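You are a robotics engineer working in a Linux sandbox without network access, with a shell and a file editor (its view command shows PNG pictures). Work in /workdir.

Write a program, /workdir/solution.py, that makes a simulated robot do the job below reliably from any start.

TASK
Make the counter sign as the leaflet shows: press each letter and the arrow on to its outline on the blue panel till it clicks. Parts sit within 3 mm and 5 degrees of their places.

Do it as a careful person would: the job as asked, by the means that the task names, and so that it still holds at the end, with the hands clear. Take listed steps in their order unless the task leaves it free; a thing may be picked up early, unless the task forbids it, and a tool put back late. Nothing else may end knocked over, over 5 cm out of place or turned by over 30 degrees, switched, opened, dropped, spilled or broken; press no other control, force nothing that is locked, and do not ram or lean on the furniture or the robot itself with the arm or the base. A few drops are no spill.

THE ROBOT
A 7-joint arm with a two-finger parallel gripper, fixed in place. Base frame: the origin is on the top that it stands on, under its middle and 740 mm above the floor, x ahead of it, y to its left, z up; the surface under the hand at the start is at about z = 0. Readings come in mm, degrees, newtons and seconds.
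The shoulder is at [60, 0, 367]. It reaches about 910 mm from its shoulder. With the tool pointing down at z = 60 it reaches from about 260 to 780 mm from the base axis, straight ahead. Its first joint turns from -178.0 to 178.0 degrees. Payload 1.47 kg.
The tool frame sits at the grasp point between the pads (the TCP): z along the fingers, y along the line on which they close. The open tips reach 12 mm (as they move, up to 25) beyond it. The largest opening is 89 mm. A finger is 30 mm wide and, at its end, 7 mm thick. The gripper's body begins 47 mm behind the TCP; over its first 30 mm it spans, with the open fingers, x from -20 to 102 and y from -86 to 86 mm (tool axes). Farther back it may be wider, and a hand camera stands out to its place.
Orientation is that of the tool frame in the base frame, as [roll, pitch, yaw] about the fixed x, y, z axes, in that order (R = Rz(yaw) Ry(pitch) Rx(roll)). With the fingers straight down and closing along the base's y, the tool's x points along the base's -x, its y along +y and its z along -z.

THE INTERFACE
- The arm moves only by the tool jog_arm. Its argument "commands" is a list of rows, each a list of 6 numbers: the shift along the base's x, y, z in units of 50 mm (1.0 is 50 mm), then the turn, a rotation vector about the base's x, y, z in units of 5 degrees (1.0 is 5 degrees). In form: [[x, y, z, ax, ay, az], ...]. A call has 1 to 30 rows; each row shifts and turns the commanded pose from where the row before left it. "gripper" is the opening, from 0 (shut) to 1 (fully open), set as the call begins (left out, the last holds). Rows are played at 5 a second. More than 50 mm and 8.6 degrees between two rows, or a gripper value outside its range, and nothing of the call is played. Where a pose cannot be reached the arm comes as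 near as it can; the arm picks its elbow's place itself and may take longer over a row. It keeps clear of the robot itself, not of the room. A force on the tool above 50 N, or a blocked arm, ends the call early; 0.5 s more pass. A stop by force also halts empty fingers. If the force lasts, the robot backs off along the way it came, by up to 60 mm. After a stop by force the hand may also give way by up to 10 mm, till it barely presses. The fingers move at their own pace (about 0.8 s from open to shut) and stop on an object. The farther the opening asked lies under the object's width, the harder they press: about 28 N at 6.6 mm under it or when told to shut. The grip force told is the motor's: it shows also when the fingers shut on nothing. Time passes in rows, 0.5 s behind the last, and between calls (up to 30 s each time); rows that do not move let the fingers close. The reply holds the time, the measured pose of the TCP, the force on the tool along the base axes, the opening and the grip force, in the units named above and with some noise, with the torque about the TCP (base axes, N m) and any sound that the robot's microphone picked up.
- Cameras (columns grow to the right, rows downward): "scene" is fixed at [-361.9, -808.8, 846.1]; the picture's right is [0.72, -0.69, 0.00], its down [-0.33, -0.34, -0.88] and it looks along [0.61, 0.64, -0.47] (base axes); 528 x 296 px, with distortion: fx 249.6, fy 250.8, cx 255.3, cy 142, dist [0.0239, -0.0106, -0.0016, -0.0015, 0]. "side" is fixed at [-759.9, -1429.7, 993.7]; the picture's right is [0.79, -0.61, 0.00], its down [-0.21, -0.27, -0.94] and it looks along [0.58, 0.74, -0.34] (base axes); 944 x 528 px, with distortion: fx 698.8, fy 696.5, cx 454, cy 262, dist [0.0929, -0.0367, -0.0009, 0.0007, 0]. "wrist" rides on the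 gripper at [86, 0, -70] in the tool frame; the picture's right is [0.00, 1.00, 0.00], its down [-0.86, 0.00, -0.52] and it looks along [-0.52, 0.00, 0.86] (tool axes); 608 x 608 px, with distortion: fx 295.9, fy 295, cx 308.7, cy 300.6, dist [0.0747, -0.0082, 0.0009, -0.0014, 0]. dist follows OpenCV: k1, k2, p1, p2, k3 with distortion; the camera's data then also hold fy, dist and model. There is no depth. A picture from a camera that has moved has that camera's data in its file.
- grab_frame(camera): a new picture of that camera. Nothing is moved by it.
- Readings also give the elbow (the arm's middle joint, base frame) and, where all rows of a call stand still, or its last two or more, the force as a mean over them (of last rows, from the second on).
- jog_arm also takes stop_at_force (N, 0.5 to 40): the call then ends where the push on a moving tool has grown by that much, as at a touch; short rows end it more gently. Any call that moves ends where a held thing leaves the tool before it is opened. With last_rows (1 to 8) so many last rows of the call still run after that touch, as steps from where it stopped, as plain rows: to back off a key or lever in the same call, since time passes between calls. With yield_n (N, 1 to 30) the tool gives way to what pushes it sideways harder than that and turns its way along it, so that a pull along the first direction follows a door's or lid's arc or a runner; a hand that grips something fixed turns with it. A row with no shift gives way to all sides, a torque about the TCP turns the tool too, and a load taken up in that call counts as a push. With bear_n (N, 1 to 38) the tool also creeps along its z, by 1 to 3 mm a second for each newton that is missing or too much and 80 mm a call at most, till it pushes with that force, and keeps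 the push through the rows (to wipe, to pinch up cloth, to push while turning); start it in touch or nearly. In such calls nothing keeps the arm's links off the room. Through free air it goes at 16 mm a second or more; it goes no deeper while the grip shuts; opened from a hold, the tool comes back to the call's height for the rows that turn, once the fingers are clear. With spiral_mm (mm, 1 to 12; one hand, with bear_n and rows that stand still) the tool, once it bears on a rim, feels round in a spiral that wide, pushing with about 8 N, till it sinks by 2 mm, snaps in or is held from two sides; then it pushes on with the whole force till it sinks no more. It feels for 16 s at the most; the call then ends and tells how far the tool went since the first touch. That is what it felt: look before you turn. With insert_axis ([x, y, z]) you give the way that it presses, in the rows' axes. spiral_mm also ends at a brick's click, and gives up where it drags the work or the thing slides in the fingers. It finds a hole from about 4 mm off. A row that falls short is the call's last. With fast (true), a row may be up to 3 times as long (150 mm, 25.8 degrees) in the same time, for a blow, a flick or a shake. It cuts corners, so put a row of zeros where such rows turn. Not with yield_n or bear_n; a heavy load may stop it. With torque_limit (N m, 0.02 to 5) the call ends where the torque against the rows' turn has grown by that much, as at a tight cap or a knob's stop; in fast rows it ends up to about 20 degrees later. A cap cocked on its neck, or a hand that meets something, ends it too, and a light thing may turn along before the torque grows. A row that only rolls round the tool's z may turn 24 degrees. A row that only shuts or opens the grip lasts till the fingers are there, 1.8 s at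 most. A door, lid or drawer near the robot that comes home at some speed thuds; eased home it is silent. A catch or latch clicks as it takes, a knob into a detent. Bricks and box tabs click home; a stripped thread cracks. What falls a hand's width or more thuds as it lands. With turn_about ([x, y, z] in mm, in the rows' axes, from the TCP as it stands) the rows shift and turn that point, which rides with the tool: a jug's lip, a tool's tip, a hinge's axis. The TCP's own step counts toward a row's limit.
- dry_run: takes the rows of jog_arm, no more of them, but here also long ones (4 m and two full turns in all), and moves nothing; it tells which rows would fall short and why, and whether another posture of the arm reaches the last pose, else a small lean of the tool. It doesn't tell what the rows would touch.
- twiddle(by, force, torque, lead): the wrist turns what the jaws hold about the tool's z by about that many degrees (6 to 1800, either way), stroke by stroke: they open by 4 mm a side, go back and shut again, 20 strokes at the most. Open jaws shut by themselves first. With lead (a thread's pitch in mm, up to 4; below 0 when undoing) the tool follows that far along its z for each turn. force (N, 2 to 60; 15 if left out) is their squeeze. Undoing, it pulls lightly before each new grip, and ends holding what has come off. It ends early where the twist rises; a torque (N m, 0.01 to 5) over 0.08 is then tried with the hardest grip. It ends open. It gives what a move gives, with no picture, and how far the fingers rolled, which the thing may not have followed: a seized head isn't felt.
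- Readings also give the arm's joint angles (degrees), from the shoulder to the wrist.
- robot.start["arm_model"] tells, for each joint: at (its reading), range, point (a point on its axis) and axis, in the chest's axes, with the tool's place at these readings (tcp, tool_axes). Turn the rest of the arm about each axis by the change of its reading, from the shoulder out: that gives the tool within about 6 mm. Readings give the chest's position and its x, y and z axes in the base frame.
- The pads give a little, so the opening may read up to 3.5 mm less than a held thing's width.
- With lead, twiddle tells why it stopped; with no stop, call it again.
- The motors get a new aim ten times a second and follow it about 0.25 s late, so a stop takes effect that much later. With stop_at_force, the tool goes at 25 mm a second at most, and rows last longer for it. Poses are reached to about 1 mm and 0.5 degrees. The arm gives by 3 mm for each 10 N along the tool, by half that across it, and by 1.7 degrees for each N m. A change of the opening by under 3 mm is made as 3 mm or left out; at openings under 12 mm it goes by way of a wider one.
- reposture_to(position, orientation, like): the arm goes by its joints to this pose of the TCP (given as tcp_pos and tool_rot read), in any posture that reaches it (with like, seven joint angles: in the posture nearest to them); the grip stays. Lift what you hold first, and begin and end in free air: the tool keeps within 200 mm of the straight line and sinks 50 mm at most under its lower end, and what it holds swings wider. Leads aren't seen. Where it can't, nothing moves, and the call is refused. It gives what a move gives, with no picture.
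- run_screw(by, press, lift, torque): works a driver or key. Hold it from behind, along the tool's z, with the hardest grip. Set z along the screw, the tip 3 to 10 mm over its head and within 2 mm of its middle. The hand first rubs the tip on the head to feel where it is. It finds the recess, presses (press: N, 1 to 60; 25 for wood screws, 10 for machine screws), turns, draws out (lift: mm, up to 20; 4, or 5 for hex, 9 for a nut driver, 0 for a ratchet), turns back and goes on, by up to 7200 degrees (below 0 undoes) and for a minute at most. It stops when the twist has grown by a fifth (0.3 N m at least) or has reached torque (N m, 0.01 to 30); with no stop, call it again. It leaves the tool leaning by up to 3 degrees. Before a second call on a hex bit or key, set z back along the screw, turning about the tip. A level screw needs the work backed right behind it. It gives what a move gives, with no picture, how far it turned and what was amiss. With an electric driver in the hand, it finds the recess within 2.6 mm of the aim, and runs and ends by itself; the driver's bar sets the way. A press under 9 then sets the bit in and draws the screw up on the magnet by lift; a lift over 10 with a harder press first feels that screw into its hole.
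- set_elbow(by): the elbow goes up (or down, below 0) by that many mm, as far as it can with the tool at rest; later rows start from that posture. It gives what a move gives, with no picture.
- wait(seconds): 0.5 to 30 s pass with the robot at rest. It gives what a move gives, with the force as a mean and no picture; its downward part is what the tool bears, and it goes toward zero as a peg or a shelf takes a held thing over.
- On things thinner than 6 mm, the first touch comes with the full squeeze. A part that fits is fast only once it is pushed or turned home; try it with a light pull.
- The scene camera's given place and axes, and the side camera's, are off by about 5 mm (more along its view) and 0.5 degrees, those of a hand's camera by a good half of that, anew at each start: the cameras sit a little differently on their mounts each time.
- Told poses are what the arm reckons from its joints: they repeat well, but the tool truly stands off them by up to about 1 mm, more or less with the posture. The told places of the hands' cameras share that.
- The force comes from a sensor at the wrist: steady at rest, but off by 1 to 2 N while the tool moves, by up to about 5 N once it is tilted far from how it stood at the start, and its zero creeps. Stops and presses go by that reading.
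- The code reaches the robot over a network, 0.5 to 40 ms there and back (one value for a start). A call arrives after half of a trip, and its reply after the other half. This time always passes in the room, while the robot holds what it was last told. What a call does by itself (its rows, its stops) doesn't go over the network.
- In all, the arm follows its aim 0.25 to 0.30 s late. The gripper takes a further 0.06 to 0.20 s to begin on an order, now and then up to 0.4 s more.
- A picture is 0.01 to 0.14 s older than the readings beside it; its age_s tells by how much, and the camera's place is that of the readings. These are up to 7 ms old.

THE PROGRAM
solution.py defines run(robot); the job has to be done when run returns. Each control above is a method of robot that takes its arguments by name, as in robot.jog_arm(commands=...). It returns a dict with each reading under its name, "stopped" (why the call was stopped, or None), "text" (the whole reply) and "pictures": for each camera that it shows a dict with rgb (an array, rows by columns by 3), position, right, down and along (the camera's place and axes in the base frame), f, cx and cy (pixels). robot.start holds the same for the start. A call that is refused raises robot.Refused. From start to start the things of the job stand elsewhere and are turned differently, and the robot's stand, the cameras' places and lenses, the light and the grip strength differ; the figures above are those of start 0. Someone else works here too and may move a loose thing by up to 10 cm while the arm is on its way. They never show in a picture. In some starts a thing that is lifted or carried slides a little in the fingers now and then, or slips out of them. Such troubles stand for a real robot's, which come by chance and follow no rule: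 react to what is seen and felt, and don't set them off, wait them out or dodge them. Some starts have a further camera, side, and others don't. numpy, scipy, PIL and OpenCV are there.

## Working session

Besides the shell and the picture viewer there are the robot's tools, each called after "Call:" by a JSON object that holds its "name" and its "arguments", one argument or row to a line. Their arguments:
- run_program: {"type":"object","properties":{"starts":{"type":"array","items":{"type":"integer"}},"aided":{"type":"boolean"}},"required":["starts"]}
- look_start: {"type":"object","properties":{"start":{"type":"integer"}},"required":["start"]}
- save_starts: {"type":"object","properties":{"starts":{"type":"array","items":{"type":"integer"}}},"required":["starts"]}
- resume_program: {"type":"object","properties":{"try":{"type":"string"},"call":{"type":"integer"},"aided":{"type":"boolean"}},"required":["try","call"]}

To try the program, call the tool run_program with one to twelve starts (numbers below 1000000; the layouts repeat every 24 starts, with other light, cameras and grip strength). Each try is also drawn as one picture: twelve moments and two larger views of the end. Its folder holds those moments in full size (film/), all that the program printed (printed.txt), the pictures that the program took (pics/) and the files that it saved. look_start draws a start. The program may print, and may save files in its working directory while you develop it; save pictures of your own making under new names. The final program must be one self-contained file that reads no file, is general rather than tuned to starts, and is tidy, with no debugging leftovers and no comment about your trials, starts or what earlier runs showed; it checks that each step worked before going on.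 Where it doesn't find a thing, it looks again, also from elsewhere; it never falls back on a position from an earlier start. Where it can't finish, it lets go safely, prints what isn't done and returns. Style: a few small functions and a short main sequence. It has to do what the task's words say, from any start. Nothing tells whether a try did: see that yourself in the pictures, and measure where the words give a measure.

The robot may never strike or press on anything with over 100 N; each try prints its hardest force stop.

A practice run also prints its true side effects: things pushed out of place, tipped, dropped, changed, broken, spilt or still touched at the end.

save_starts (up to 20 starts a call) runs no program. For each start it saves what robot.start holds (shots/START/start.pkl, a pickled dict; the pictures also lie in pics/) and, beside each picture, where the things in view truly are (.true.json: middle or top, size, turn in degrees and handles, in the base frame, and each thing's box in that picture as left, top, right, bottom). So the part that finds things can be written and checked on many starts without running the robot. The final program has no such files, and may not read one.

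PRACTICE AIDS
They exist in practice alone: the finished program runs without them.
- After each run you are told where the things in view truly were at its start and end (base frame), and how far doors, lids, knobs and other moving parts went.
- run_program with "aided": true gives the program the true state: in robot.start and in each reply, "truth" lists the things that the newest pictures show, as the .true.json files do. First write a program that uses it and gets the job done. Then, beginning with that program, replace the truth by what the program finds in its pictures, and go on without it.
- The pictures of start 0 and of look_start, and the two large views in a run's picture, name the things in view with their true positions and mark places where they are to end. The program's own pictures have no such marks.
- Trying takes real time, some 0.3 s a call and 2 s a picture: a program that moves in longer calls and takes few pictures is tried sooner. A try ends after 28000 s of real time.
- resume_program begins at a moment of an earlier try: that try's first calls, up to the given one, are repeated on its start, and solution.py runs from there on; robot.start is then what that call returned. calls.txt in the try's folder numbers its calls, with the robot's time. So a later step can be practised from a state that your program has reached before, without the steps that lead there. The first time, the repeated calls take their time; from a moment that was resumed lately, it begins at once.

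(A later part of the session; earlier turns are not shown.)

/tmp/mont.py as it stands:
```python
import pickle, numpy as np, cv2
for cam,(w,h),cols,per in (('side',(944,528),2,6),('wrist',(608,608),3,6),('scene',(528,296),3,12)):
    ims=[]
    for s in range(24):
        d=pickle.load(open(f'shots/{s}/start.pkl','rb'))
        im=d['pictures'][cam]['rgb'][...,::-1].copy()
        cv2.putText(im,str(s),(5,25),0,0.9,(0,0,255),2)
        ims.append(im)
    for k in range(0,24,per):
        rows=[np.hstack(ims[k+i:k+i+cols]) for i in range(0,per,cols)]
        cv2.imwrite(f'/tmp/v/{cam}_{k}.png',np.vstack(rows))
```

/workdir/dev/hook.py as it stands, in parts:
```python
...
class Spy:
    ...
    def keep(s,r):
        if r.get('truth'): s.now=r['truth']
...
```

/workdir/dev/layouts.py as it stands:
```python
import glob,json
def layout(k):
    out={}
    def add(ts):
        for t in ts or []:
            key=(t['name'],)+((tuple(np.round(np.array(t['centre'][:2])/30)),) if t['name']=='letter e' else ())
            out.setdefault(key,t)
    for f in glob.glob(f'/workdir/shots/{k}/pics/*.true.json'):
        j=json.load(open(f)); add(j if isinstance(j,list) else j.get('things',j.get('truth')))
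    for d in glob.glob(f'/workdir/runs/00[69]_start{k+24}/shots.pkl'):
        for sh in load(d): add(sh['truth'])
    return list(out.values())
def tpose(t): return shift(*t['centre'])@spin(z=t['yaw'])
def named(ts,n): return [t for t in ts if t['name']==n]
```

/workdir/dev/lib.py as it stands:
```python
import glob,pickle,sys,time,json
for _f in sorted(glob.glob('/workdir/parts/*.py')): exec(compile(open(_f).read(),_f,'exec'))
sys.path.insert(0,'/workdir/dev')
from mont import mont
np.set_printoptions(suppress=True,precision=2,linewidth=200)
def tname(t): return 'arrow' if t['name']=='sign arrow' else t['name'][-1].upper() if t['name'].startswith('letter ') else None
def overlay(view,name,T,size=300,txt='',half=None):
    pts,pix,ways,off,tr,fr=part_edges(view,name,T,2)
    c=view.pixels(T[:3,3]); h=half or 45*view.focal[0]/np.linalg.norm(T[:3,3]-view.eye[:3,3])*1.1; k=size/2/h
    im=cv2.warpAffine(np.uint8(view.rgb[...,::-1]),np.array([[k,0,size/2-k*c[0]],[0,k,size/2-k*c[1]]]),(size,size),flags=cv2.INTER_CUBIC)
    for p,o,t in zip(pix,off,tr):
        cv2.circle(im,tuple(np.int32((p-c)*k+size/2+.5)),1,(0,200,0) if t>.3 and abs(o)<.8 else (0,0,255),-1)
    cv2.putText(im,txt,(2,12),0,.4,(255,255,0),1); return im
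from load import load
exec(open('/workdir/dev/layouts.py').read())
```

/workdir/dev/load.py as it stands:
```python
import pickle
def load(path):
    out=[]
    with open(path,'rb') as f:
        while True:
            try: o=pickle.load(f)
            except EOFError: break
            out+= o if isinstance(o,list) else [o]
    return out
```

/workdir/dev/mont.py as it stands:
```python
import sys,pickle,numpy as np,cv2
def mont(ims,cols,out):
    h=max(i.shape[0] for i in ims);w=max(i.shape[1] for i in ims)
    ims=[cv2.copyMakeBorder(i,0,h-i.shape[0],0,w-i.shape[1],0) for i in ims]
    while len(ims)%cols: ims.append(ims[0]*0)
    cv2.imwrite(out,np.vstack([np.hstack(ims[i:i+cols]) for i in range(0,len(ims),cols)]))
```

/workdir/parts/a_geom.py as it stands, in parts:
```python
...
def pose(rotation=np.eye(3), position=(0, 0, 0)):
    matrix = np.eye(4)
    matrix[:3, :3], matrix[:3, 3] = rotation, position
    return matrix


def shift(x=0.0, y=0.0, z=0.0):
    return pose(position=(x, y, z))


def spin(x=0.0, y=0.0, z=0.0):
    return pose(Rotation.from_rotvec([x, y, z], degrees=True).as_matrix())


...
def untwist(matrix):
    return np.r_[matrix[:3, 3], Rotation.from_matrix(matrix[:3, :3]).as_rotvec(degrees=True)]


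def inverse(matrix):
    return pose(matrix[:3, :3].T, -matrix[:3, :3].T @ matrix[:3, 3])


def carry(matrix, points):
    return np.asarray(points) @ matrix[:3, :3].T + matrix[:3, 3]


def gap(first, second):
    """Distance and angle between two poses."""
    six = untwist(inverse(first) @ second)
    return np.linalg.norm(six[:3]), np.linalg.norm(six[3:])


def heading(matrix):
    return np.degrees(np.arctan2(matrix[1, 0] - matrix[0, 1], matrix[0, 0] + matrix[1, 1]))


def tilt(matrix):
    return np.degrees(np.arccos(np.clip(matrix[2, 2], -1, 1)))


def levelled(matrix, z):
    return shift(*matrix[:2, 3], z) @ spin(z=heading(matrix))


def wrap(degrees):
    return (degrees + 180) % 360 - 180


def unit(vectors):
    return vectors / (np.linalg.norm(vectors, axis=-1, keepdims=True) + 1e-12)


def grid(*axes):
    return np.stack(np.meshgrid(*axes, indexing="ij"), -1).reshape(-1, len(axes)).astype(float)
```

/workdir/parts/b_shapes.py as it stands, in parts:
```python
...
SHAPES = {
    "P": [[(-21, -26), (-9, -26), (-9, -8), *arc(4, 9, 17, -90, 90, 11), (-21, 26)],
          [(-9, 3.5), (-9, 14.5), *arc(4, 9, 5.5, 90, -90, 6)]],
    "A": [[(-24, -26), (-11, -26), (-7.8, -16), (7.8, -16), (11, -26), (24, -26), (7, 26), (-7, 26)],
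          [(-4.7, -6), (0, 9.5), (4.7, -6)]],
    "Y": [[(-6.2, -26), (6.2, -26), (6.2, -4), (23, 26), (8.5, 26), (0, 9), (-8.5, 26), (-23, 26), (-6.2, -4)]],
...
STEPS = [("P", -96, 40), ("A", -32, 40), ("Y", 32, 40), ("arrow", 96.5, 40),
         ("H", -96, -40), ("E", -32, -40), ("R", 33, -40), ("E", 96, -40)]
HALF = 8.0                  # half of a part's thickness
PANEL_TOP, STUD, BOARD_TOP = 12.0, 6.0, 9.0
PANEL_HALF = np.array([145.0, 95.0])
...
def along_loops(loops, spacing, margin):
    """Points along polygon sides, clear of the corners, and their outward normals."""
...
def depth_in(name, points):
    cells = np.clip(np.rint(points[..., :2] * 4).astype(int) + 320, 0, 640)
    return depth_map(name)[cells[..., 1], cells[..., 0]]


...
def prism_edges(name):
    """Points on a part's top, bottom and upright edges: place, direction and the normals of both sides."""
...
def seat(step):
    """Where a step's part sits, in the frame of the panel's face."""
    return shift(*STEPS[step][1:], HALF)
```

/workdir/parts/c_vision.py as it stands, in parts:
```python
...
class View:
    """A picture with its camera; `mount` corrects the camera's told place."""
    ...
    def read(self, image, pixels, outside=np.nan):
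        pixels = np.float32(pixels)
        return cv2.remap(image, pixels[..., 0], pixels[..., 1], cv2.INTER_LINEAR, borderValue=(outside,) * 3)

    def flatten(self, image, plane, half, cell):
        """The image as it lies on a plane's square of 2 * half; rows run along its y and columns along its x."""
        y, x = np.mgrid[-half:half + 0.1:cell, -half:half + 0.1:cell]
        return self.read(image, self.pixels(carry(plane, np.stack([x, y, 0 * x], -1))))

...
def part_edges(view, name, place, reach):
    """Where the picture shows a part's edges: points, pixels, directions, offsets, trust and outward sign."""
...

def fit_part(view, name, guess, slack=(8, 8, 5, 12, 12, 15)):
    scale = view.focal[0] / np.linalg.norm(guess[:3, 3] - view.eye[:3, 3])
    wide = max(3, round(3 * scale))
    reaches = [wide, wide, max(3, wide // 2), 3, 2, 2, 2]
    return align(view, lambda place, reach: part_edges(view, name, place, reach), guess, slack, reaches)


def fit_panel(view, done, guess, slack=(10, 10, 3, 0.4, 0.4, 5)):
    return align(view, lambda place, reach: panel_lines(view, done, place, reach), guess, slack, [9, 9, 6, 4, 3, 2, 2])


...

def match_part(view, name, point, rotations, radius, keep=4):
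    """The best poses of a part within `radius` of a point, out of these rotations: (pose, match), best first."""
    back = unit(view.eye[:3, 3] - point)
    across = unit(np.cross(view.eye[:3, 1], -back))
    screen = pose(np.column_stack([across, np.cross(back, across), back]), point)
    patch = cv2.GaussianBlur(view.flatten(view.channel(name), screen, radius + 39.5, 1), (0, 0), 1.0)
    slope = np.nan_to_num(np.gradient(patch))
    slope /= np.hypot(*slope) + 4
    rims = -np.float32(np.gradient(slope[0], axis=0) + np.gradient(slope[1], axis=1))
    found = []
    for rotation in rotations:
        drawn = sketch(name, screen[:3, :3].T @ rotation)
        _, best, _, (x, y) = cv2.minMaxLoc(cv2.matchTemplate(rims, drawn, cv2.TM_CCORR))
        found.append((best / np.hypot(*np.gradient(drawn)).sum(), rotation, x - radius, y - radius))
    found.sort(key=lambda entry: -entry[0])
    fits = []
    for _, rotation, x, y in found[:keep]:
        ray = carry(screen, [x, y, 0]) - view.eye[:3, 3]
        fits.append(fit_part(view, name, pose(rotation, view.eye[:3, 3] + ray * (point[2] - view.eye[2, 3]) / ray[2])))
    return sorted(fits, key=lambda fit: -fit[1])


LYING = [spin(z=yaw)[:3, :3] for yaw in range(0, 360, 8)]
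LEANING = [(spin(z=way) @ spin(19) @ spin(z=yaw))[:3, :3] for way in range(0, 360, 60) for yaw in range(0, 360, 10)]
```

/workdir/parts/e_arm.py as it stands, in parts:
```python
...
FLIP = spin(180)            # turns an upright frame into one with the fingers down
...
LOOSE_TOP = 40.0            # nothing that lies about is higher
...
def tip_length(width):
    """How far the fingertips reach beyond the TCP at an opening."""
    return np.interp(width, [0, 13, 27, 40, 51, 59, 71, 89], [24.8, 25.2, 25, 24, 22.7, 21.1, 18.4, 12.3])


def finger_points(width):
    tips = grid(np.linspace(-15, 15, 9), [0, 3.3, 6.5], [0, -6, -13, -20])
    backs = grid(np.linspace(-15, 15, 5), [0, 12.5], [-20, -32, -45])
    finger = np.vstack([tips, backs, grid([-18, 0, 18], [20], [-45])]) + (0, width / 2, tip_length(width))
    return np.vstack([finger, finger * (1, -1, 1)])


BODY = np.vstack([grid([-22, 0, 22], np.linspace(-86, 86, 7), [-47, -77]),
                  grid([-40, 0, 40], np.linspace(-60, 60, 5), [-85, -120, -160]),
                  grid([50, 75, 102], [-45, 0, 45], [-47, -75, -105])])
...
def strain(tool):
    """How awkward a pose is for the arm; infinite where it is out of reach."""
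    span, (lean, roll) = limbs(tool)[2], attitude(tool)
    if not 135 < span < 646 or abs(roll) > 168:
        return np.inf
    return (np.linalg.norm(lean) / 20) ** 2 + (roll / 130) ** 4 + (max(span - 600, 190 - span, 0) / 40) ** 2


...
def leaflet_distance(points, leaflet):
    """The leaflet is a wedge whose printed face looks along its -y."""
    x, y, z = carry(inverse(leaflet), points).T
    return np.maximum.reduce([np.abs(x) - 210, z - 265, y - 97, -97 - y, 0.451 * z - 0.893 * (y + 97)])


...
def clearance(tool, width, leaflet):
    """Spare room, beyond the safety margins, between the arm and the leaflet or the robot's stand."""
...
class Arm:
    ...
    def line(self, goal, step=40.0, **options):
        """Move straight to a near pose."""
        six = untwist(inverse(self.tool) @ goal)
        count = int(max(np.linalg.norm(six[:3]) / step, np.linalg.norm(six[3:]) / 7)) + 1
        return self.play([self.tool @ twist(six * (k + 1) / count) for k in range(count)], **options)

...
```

```bash
cd /workdir && cat > parts/d_find.py <<'EOF'

# ---------------------------------------------------------------- finding

CHART, CHART_HALF, CELL = shift(300), 800, 4.0      # a map of all that the arm can reach
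CHART_POINTS = carry(CHART, np.mgrid[0:1, -800:801:CELL, -800:801:CELL][::-1, 0].transpose(1, 2, 0))
LEAFLET_FACE = carry(shift(y=-97) @ spin(63), grid(np.linspace(-195, 195, 27), np.linspace(15, 280, 18), [0]))
SURE, LIKELY = 0.72, 0.58                           # shares of a thing's edges that the picture bears out


@dataclass(eq=False)
class Part:
    name: str
    place: np.ndarray
    match: float
    seen_from: float


def chart(view, image, z):
    return view.flatten(np.where(view.hand > 0, np.nan, image), CHART @ shift(z=z), CHART_HALF, CELL)


def box_means(image, yaw, *boxes):
    """At each cell of a chart, the weighted sum of its means over turned boxes (left, right, front, back, weight)."""
    x, y, _ = carry(spin(z=-yaw), np.mgrid[0:1, -260:261:CELL, -260:261:CELL][::-1, 0].T).T
    kernel = np.zeros(x.shape, np.float32)
    for left, right, front, back, weight in boxes:
        inside = (x > left) & (x < right) & (y > front) & (y < back)
        kernel[inside] += weight / inside.sum()
    return cv2.filter2D(np.float32(image), -1, kernel, borderType=cv2.BORDER_CONSTANT)


def best_place(scores, yaw, z):
    _, best, _, (column, row) = cv2.minMaxLoc(scores)
    return shift(*CHART_POINTS[row, column, :2], z) @ spin(z=yaw), best


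def search_panel(view, done):
    """The panel's face anywhere in a picture, and its match."""
    blue, (x, y) = np.nan_to_num(chart(view, view.blue, PANEL_TOP), nan=0.3), PANEL_HALF
    boxes = (-x, x, -y, y, 1), (-x - 16, x + 16, -y - 16, y + 16, -1)
    found = [best_place(box_means(blue, yaw, *boxes), yaw, PANEL_TOP) for yaw in range(0, 180, 4)]
    found.sort(key=lambda entry: -entry[1])
    fits = [fit_panel(view, done, place @ spin(z=half)) for place, _ in found[:3] for half in (0, 180)]
    return max(fits, key=lambda fit: fit[1])


def printed_face(views, leaflet):
    """How much the pictures show a printed page where this leaflet's face would be, up to 1."""
    facing = [view for view in views if carry(inverse(leaflet), view.eye[:3, 3]) @ (0, -0.89, 0.45) > 150]
    pixels = [view.pixels(carry(leaflet, LEAFLET_FACE))[None] for view in facing]
    seen = np.vstack([np.zeros((1, 3))] + [view.read(cv2.merge([view.blue, view.table, view.hand]), at)[0]
                                           for view, at in zip(facing, pixels)])
    blue, table, _ = seen[seen[:, 2] == 0].mean(0)
    return min(blue / 0.12, 1) - 3 * table


def search_leaflet(views, panel):
    """The leaflet near the panel, and its score: its footprint is paper from all sides, with bare table before it."""
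    bare = np.nan_to_num([chart(view, view.table, 0) for view in views]).max(0)
    paper = np.array([chart(view, np.clip(2.5 * view.white / view.level - 1.7, 0, 1), 0) for view in views])
    paper = (1 - bare) * np.nansum(paper, 0) / np.maximum(np.isfinite(paper).sum(0), 1)
    to_panel, found = panel[:3, 3] - CHART_POINTS, []
    for yaw in range(0, 360, 3):
        scores = box_means(paper, yaw, (-210, 210, -97, 97, 1.5)) + box_means(
            bare, yaw, (-210, 210, -117, -97, 0.6), (-230, -210, -97, -57, 0.2), (210, 230, -97, -57, 0.2),
            (-210, 210, -97, -57, -1), (-210, 210, -97, 97, -1))
        near = (to_panel @ spin(z=yaw)[:3, 1] < -140) & (np.linalg.norm(to_panel, axis=2) < 500)
        place, score = best_place(scores * near, yaw, 0)
        found.append((place, score + printed_face(views, place)))
    return max(found, key=lambda entry: entry[1])


def in_sight(view, points, leaflet):
    """Which points the picture shows, hidden neither by the hand nor by the leaflet."""
    paths = np.linspace(points, view.eye[:3, 3], 40).reshape(-1, 3)
    clear = leaflet_distance(paths, leaflet).reshape(40, -1).min(0) > 8
    return clear & (view.read(view.hand, view.pixels(points)[None])[0] < 0.5)


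def spots(view, leaflet):
    """Small white or yellow things on the table: where each is, and whether it is the yellow one."""
    white, yellow = (np.nan_to_num(chart(view, np.float32(image > share * view.level), BOARD_TOP + 2 * HALF))
                     for image, share in ((view.white, 1.05), (view.yellow, 0.45)))
    found = []
    for mask in (white, yellow):
        heaps = ndimage.gaussian_filter(mask, 13 / CELL) - ndimage.gaussian_filter(mask, 30 / CELL)
        points = CHART_POINTS[(heaps > 0.13) & (heaps == ndimage.maximum_filter(heaps, 13))] + (0, 0, BOARD_TOP + HALF)
        for point in points:
            ray = unit(point + (0, 0, HALF) - view.eye[:3, 3])
            middle = point + (0, 0, HALF) - HALF * ray / ray[2]
            if in_sight(view, middle[None], leaflet)[0] and np.linalg.norm(middle - view.eye[:3, 3]) < 650:
                found.append((middle, mask is yellow))
    return found


def name_part(view, point, names, known):
    """The part at a point: a known one where that still fits, else the best of these shapes, lying or leaning."""
    fits = [(part.name, *fit_part(view, part.name, part.place)) for part in known if part.seen_from < NEAR]
    for rotations in (LYING, LEANING):
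        if max([match for *_, match in fits], default=0) < SURE:
            fits += [(name, *match_part(view, name, point, rotations, 18, 3)[0]) for name in names]
    name, place, match = max(fits, key=lambda fit: fit[2] - 0.002 * tilt(fit[1]))
    return Part(name, place, match, np.linalg.norm(place[:3, 3] - view.eye[:3, 3]))

NEAR = 330
EOF
cat > /tmp/v.py <<'EOF'
exec(open('/workdir/dev/lib.py').read())
out={}
for d in sorted(glob.glob('/workdir/runs/00[69]_start*/shots.pkl'))[int(sys.argv[1])::2]:
    S=load(d); ts=sum([s['truth'] for s in S],[]); V=[View(s['pic']) for s in S]
    pt=tpose(named(ts,'blue sign panel')[0]); lf=tpose(named(ts,'counter sign leaflet')[0])
    L,sc=search_leaflet(V,pt); t0=time.time(); parts=[]; txt=[]; ns=0
    for v in V:
        for p,y in spots(v,L):
            ns+=1
            q=name_part(v,p,['arrow'] if y else list('PAYHER'),[])
            near=[t for t in ts if tname(t) and np.hypot(*(q.place[:2,3]-t['centre'][:2]))<25]
            ok=near and tname(near[0])==q.name and abs(wrap((heading(q.place)-near[0]['yaw'])*(2 if q.name=='H' else 1)))<8 and abs(tilt(q.place)-near[0]['tilt'])<9
            if ok: parts.append(q)
            elif q.match>.5: txt.append(f"{'WRONG' if near else 'false'}:{q.name}{q.match:.2f}t{tilt(q.place):.0f}"+(f"({tname(near[0])},t{near[0]['tilt']})" if near else ''))
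    best=[]
    for q in sorted(parts,key=lambda q:-q.match):
        if all(gap(q.place,b.place)[0]>30 for b in best): best.append(q)
    out[d[-12:-10]]=(pt,lf,[(q.name,q.place) for q in best])
    print(d[-12:-10],untwist(inverse(lf)@L)[[0,1,5]].round(0),round(sc,2),ns,len(best),'min %.2f'%best[-1].match,' '.join(txt),f'{time.time()-t0:.0f}s',flush=True)
pickle.dump(out,open(f'/tmp/lay{sys.argv[1]}.pkl','wb'))
EOF
export OMP_NUM_THREADS=1 OPENBLAS_NUM_THREADS=1; python3 /tmp/v.py 0 > /tmp/o0 2>&1 & python3 /tmp/v.py 1 > /tmp/o1 2>&1; wait; cat /tmp/o0 /tmp/o1
```

```text
24 [ 1.  4. -0.] 2.65 22 8 min 0.74 WRONG:P0.89t14(R,t0) WRONG:Y0.82t16(Y,t0) 18s
26 [ 0. -6.  2.] 2.57 20 5 min 0.86 WRONG:A0.90t12(A,t0) WRONG:P0.54t14(E,t0) 18s
28 [-6. -3. -1.] 2.6 29 6 min 0.73  29s
30 [ 3.  2. -1.] 2.83 21 8 min 0.68 WRONG:P0.64t16(R,t18) WRONG:E0.76t13(E,t0) false:P0.51t2 WRONG:P0.89t11(P,t0) WRONG:H0.75t6(H,t17) 21s
32 [-1.  5.  1.] 2.75 25 7 min 0.44 false:H0.51t15 WRONG:P0.75t1(R,t0) 30s
34 [-3.  2.  1.] 2.81 31 8 min 0.75  34s
36 [-2.  1.  1.] 2.74 29 7 min 0.82  32s
38 [0. 0. 0.] 2.62 15 7 min 0.82 WRONG:E0.80t19(E,t0) 14s
40 [3. 3. 2.] 2.54 30 8 min 0.84 WRONG:P0.85t3(R,t0) 29s
43 [ 5.  2. -1.] 2.72 26 8 min 0.80 WRONG:P0.80t1(R,t0) 28s
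45 [ 4.  5. -2.] 2.73 29 8 min 0.46 WRONG:A0.88t11(A,t0) WRONG:P0.85t15(P,t0) WRONG:P0.68t2(R,t0) 29s
47 [7. 0. 1.] 2.49 52 8 min 0.75  62s
25 [-1.  4.  1.] 2.77 24 7 min 0.72 WRONG:P0.85t15(P,t0) WRONG:P0.69t5(R,t0) 26s
27 [-1. -1.  0.] 2.76 38 6 min 0.56 WRONG:E0.81t15(E,t0) 53s
29 [-6.  3.  0.] 2.64 17 8 min 0.74 WRONG:P0.89t11(P,t0) false:Y0.53t3 false:E0.55t6 16s
31 [-6. -0. -1.] 2.56 27 6 min 0.83  35s
33 [-5.  2.  0.] 2.62 23 6 min 0.71 WRONG:P0.57t9(R,t0) false:P0.58t35 WRONG:P0.77t2(R,t0) 26s
35 [-2.  2.  0.] 2.67 23 7 min 0.50 WRONG:P0.70t3(R,t0) false:H0.62t5 WRONG:P0.66t6(R,t0) WRONG:E0.78t15(E,t0) WRONG:P0.75t3(R,t0) 27s
37 [ 4. -3. -1.] 2.67 17 8 min 0.71 WRONG:P0.84t2(R,t0) 12s
39 [ 5. -1.  0.] 2.57 15 5 min 0.73 WRONG:E0.80t13(E,t0) WRONG:Y0.88t13(Y,t0) WRONG:P0.83t17(P,t0) false:E0.53t6 WRONG:P0.51t3(E,t0) false:P0.55t18 WRONG:E0.84t26(E,t16) 12s
41 [-3.  0. -0.] 2.73 20 8 min 0.65  24s
44 [ 3. -1.  1.] 2.63 15 7 min 0.81 WRONG:A0.82t13(A,t0) 12s
46 [-1.  4. -0.] 2.81 37 8 min 0.73 WRONG:P0.74t2(R,t0) WRONG:P0.51t25(E,t0) 42s
```

```bash
cd /workdir && python3 - <<'EOF'
p='parts/d_find.py'; s=open(p).read()
a=s.index('def spots'); 
s=s[:a]+'''def spots(view, leaflet):
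    """Small white or yellow things on the table: where each is, and the parts that it could be."""
    on_table = ndimage.gaussian_filter(np.nan_to_num(chart(view, view.table, 0)), 70 / CELL) > 0.08
    found = []
    for image, share, names in ((view.white, 1.05, list("PAYHER")), (view.yellow, 0.45, ["arrow"])):
        mask = np.nan_to_num(chart(view, np.float32(image > share * view.level), BOARD_TOP + HALF + 4))
        heaps = ndimage.gaussian_filter(mask, 13 / CELL) - ndimage.gaussian_filter(mask, 30 / CELL)
        tops = (heaps > 0.13) & (heaps == ndimage.maximum_filter(heaps, 13)) & on_table
        points = CHART_POINTS[tops] + (0, 0, BOARD_TOP + HALF)
        found += [(point, names) for point in points if in_sight(view, point[None], leaflet)[0]]
    return found


def merit(part):
    """A shape that explains more edges wins, as an R over the P in it; a tilt has to earn its keep."""
    return (part.match - 0.45 - 0.04 * (tilt(part.place) > 5)) * len(prism_edges(part.name)[0]) ** 0.8


def name_part(view, point, names, known=()):
    """The part that fits best at a point: turned as one of the known ones was, else lying or leaning any way."""
    fits = []
    for rotations in filter(None, ([part.place[:3, :3] for part in known], LYING, LEANING)):
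        fits += [Part(name, *fit) for name in names for fit in match_part(view, name, point, rotations)]
        best = max(fits, key=merit)
        if best.match > SURE:
            names = [best.name]
        if best.match > 0.85:
            break
    return best
'''
s=s.replace("    seen_from: float\n","    near: bool = False      # seen from close by\n")
open(p,'w').write(s)
p='parts/c_vision.py'; s=open(p).read()
s=s.replace("def match_part(view, name, point, rotations, radius, keep=4):","def match_part(view, name, point, rotations, radius=18, keep=3):")
s=s.replace('''        fits.append(fit_part(view, name, pose(rotation, view.eye[:3, 3] + ray * (point[2] - view.eye[2, 3]) / ray[2])))
''','''        guess = pose(rotation, view.eye[:3, 3] + ray * (point[2] - view.eye[2, 3]) / ray[2])
        fits.append(fit_part(view, name, guess, 12 if tilt(guess) > 5 else 1))
''')
s=s.replace('''def fit_part(view, name, guess, slack=(8, 8, 5, 12, 12, 15)):
''','''def fit_part(view, name, guess, tilt_slack):
''')
s=s.replace("part_edges(view, name, place, reach), guess, slack, reaches)","part_edges(view, name, place, reach), guess, slack, reaches)").replace('''    reaches = [wide, wide, max(3, wide // 2), 3, 2, 2, 2]
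''','''    slack, reaches = (8, 8, 5, tilt_slack, tilt_slack, 15), [wide, wide, max(3, wide // 2), 3, 2, 2, 2]
''')
open(p,'w').write(s)
EOF
sed -i "s/for p,y in spots(v,L):/for p,y in spots(v,L):\n            if np.linalg.norm(p-v.eye[:3,3])>650: continue/; s/name_part(v,p,\['arrow'\] if y else list('PAYHER'),\[\])/name_part(v,p,y)/; s/L,sc=search_leaflet(V,pt)/L,sc=levelled(lf,0),0/" /tmp/v.py
export OMP_NUM_THREADS=1 OPENBLAS_NUM_THREADS=1; python3 /tmp/v.py 0 > /tmp/o0 2>&1 & python3 /tmp/v.py 1 > /tmp/o1 2>&1; wait; cat /tmp/o0 /tmp/o1 | sed -E 's/\[.*\] 0//'
```

```text
24  21 8 min 0.74 WRONG:R0.88t14(R,t0) WRONG:Y0.89t18(Y,t0) WRONG:E0.89t13(E,t0) WRONG:P0.63t0(E,t0) WRONG:H0.87t33(H,t17) 26s
26  20 5 min 0.84 false:P0.58t19 WRONG:P0.54t14(E,t0) 21s
28  21 6 min 0.71 WRONG:E0.79t11(E,t0) WRONG:Y0.78t26(Y,t0) 22s
30  22 8 min 0.67 WRONG:P0.64t16(R,t18) WRONG:Y0.83t29(Y,t0) WRONG:A0.87t22(A,t0) WRONG:P0.92t13(P,t0) 28s
32  23 7 min 0.43 false:P0.56t38 32s
34  25 8 min 0.74 WRONG:E0.77t9(E,t0) 34s
36  25 8 min 0.82 WRONG:A0.88t13(A,t0) 28s
38  14 6 min 0.79 WRONG:E0.80t19(E,t0) WRONG:A0.87t18(A,t0) 14s
40  24 8 min 0.83 false:H0.54t16 25s
43  21 7 min 0.82  23s
45  21 8 min 0.46 WRONG:A0.89t15(A,t0) WRONG:P0.89t18(P,t0) 23s
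47  23 7 min 0.81 WRONG:R0.79t20(R,t0) 29s
25  24 7 min 0.72 WRONG:P0.87t17(P,t0) false:P0.53t16 WRONG:E0.75t10(E,t0) 28s
27  24 5 min 0.56 WRONG:A0.82t21(A,t0) WRONG:E0.82t17(E,t0) 32s
29  18 7 min 0.76 WRONG:P0.89t13(P,t0) WRONG:Y0.83t26(Y,t0) 20s
31  22 6 min 0.83 false:E0.53t17 27s
33  21 6 min 0.70 WRONG:P0.57t11(R,t0) WRONG:P0.77t0(R,t0) 24s
35  22 6 min 0.47 false:P0.51t0 WRONG:E0.85t20(E,t0) WRONG:A0.82t12(A,t0) WRONG:P0.79t19(P,t0) 34s
37  19 7 min 0.70 WRONG:E0.69t0(E,t13) WRONG:H0.81t20(H,t0) false:H0.55t14 20s
39  14 4 min 0.71 WRONG:E0.82t20(E,t0) WRONG:Y0.91t15(Y,t0) WRONG:H0.87t10(H,t0) WRONG:P0.84t18(P,t0) false:P0.55t18 WRONG:E0.88t28(E,t16) 17s
41  15 8 min 0.65 WRONG:A0.91t13(A,t0) 19s
44  15 6 min 0.82 WRONG:A0.87t19(A,t0) WRONG:P0.81t20(P,t0) 14s
46  18 7 min 0.74 WRONG:Y0.79t27(Y,t0) WRONG:P0.51t25(E,t0) 17s
```

```bash
cd /workdir && cat > parts/f_plan.py <<'EOF'
# ---------------------------------------------------------------- planning

TIP_RISE = 3.0              # of the fingertips above a part's back
GAPE = 14.0                 # how much wider than a part the fingers open to take it
HOVER = 55.0


@dataclass(eq=False)
class Pinch:
    tool: np.ndarray        # in the part's frame
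    width: float
    cost: float


def pinch_at(rim, angle, lean, offset):
    """The pinch of a rim whose closing line is turned by `angle`, or None where the pads would find no hold."""
    low_corner = (-15 * np.sign(lean), 0, 0)
    tips = shift(offset, 0, TIP_RISE - HALF) @ spin(y=-lean) @ FLIP @ shift(*np.negative(low_corner))
    covered = []
    for z, margin in ((HALF, -2), (HALF - 7, 1.5)):
        x, _, beyond = carry(inverse(tips), rim + (0, 0, z)).T
        covered.append((np.abs(x) < 15 - margin) & (beyond < -margin))
    if not covered[1].any():
        return None
    low, high = rim[covered[0], 1].min(), rim[covered[0], 1].max()
    near, far = (rim[covered[1] & (np.abs(rim[:, 1] - side) < 0.5), 0] for side in (low, high))
    if not (near.size and far.size and 11 < high - low < 66):
        return None
    lever = min(near.max() - far.min(), far.max() - near.min())
    middle = (max(near.min(), far.min()) + min(near.max(), far.max())) / 2
    cost = 2.5 * np.exp(-lever / 4) + (middle / 25) ** 2 + ((tips[0, 3] - middle) / 25) ** 2 + (min(lean, 0) / 18) ** 2
    tool = spin(z=angle) @ shift(y=(low + high) / 2) @ tips @ shift(z=-tip_length(high - low))
    return Pinch(tool, high - low, cost) if lever > -3 else None


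@lru_cache(None)
def pinches(name):
    """The best hold on a part's rim for each closing line and each lean about that line."""
    rim, found = along_loops(SHAPES[name][:1], 0.5, 0)[0], []
    for angle, lean in product(range(0, 360, 6), (-24, -12, 0, 12, 22, 32, 42)):
        turned = carry(spin(z=-angle), rim)
        holds = list(filter(None, (pinch_at(turned, angle, lean, offset) for offset in range(-26, 27, 2))))
        found += sorted(holds, key=lambda hold: hold.cost)[:1]
    return found


def finger_room(tool, width, others):
    """The least distance from the fingers, at this opening, to any of the other parts."""
    fingers, room = carry(tool, finger_points(width)), 30.0
    for other in others:
        local = carry(inverse(other.place), fingers)
        room = min(room, np.maximum(-depth_in(other.name, local), local[:, 2] - HALF).min())
    return room


def seated_parts(panel, step):
    """What stands on the panel beside a step's place: the parts before it, and studs where the later ones go."""
    return [Part(STEPS[other][0], panel @ seat(other) @ shift(z=0 if other < step else STUD - 2 * HALF - 2), 1)
            for other in range(len(STEPS)) if other != step]


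def risk(tool, width, others, leaflet):
    """How near the hand comes to things with its fingers round a part; infinite where it may touch."""
    room, spare = finger_room(tool, width, others), min(clearance(shift(z=z) @ tool, width, leaflet) for z in (0, HOVER))
    if room < 1 or spare < -12 or carry(tool, BODY)[:, 2].min() < LOOSE_TOP:
        return np.inf
    return (max(5 - room, 0) / 2) ** 2 + (max(10 - spare, 0) / 10) ** 2
EOF
cat > /tmp/v.py <<'EOF'
exec(open('/workdir/dev/lib.py').read())
t0=time.time()
for n in SHAPES: print(n,len(pinches(n)),[(round(heading(p.tool@FLIP)),round(p.width),round(p.cost,1),p.tool[:2,3].round().tolist()) for p in pinches(n) if tilt(p.tool@FLIP)<1 and -1<heading(p.tool@FLIP)<179 and p.cost<1.2])
print(time.time()-t0)
for k in range(24):
    ts=layout(k); lf=levelled(tpose(named(ts,'counter sign leaflet')[0]),0); panel=levelled(tpose(named(ts,'blue sign panel')[0]),12)
    loose=[Part(tname(t),levelled(tpose(t),17),1) for t in ts if tname(t)]; last=np.zeros(3); txt=[]; t0=time.time()
    for step,(name,_,_) in enumerate(STEPS):
        part=min([p for p in loose if p.name==name],key=lambda p:np.linalg.norm(p.place[:3,3]-last)); last=part.place[:3,3]; loose.remove(part)
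        res=[]
        for p in pinches(name):
            a=part.place@p.tool; b=panel@seat(step)@p.tool
            c=p.cost+max(strain(a),strain(shift(z=HOVER)@a))
            if c<np.inf: c+=risk(a,p.width+GAPE,loose,lf)
            if c<np.inf:
                d=max(strain(b),strain(shift(z=40)@b))
                if d<np.inf: d+=risk(b,p.width+7,seated_parts(panel,step),lf)
                res.append((c+d,c,p))
        if not res: txt.append(f'{name}:NONE'); continue
        c,c1,p=min(res,key=lambda r:r[0]); s=min(res,key=lambda r:r[1])
        txt.append(f"{name[0]}:{c:.1f}"+(f"[r{np.hypot(last[0]-60,last[1]):.0f} l{tilt(p.tool@FLIP):.0f} p{p.cost:.1f} | {s[1]:.1f} l{tilt(s[2].tool@FLIP):.0f} p{s[2].cost:.1f}]" if c>3.5 else ''))
    print(k,' '.join(txt),flush=True)
print(time.time()-t0)
EOF
python3 /tmp/v.py
```

```text
P 160 [(0, 34, np.float64(0.2), [8.0, 9.0]), (90, 42, np.float64(0.2), [-0.0, 8.0]), (144, 60, np.float64(1.2), [-4.0, -2.0])]
A 80 [(0, 52, np.float64(0.0), [0.0, 0.0]), (72, 46, np.float64(0.6), [2.0, -20.0]), (108, 46, np.float64(0.6), [-2.0, -20.0])]
Y 80 [(0, 52, np.float64(0.0), [0.0, 0.0]), (60, 41, np.float64(0.6), [-3.0, 20.0]), (90, 13, np.float64(0.5), [-0.0, -20.0]), (120, 41, np.float64(0.6), [3.0, 20.0])]
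arrow 166 [(0, 16, np.float64(0.4), [-18.0, 0.0]), (42, 38, np.float64(1.1), [-11.0, -6.0]), (90, 47, np.float64(0.3), [-0.0, 0.0]), (138, 38, np.float64(1.1), [-11.0, 6.0])]
H 84 [(0, 52, np.float64(0.0), [0.0, 0.0]), (90, 42, np.float64(0.0), [-0.0, 0.0])]
E 132 [(0, 52, np.float64(0.0), [0.0, 0.0]), (90, 38, np.float64(0.8), [-0.0, -20.0])]
R 126 [(0, 52, np.float64(0.1), [-2.0, 0.0]), (90, 42, np.float64(0.2), [-1.0, 8.0]), (144, 60, np.float64(1.0), [-4.0, -2.0])]
5.703885555267334
0 P:2.0 A:0.6 Y:0.1 a:0.3 H:1.4 E:0.6 R:0.4 E:1.2
1 P:0.4 A:0.0 Y:5.4[r179 l12 p3.3 | 4.1 l22 p1.3] a:0.4 H:0.3 E:0.7 R:7.4[r147 l24 p4.0 | 5.4 l32 p2.0] E:0.8
2 P:0.2 A:0.2 Y:3.1 a:0.4 H:4.6[r759 l12 p0.5 | 1.6 l22 p0.3] E:1.7 R:6.7[r159 l22 p2.0 | 4.9 l32 p0.9] E:0.3
3 P:0.9 A:0.0 Y:0.2 a:0.3 H:7.6[r823 l32 p0.8 | 4.2 l32 p0.8] E:4.2[r777 l22 p0.3 | 2.0 l22 p0.3] R:0.6 E:0.0
4 P:0.3 A:0.6 Y:0.4 a:2.1 H:inf[r763 l12 p0.0 | 1.6 l22 p0.3] E:2.0 R:5.1[r153 l12 p0.7 | 2.7 l12 p0.7] E:0.5
5 P:0.3 A:1.2 Y:0.5 a:0.3 H:0.5 E:0.9 R:0.2 E:0.3
6 P:0.7 A:1.0 Y:0.6 a:2.4 H:1.8 E:0.9 R:0.2 E:0.6
7 P:0.2 A:0.6 Y:0.5 a:0.3 H:3.0 E:1.0 R:1.8 E:0.5
8 P:0.3 A:0.0 Y:0.8 a:0.6 H:8.2[r800 l32 p1.8 | 5.6 l32 p1.8] E:1.8 R:1.0 E:0.1
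9 P:0.4 A:0.1 Y:0.0 a:0.4 H:4.8[r794 l22 p1.7 | 3.5 l32 p0.8] E:4.2[r763 l12 p2.7 | 3.0 l22 p0.9] R:0.3 E:0.8
10 P:0.2 A:0.7 Y:0.1 a:0.4 H:0.1 E:0.2 R:1.5 E:3.5
11 P:0.4 A:0.9 Y:0.4 a:0.4 H:0.2 E:0.8 R:2.1 E:0.8
12 P:0.4 A:0.0 Y:16.2[r175 l42 p3.0 | 11.7 l42 p3.0] a:0.4 H:3.8[r770 l22 p0.6 | 2.6 l22 p0.6] E:1.1 R:4.2[r177 l12 p0.7 | 3.3 l12 p0.7] E:0.5
13 P:0.5 A:0.1 Y:0.7 a:0.4 H:0.0 E:0.1 R:1.3 E:0.1
14 P:1.6 A:1.2 Y:0.9 a:1.0 H:7.9[r820 l32 p0.5 | 4.2 l32 p0.5] E:5.8[r778 l12 p2.7 | 3.8 l32 p1.1] R:0.7 E:0.5
15 P:0.7 A:0.8 Y:0.1 a:2.6 H:0.0 E:0.4 R:1.8 E:0.1
16 P:1.0 A:0.3 Y:1.0 a:0.9 H:4.7[r794 l22 p1.7 | 3.5 l32 p0.8] E:6.2[r789 l22 p2.7 | 4.2 l22 p2.7] R:4.4[r160 l22 p0.7 | 3.2 l22 p0.7] E:0.8
17 P:0.4 A:1.5 Y:0.1 a:0.3 H:4.3[r782 l22 p0.3 | 2.1 l22 p0.3] E:0.1 R:1.3 E:0.2
18 P:0.3 A:0.8 Y:1.1 a:0.5 H:0.4 E:0.0 R:1.9 E:0.0
19 P:7.6[r797 l32 p1.3 | 3.9 l32 p0.8] A:0.7 Y:1.0 a:0.3 H:1.2 E:0.9 R:0.6 E:0.1
20 P:0.8 A:0.0 Y:0.8 a:1.1 H:5.8[r771 l22 p0.6 | 3.0 l22 p0.6] E:4.8[r764 l12 p2.7 | 2.8 l22 p0.9] R:1.3 E:0.8
21 P:0.3 A:1.7 Y:6.4[r166 l24 p2.5 | 4.1 l24 p2.5] a:2.5 H:4.2[r754 l22 p0.3 | 2.2 l22 p0.3] E:1.6 R:7.2[r162 l24 p4.0 | 5.7 l24 p4.0] E:1.8
22 P:0.2 A:0.3 Y:0.3 a:0.3 H:0.2 E:1.2 R:0.3 E:3.1
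23 P:0.6 A:0.6 Y:1.0 a:0.3 H:10.1[r828 l42 p0.6 | 5.7 l42 p0.6] E:5.1[r766 l22 p0.9 | 3.1 l22 p0.9] R:0.2 E:1.2
1.2336935997009277
```

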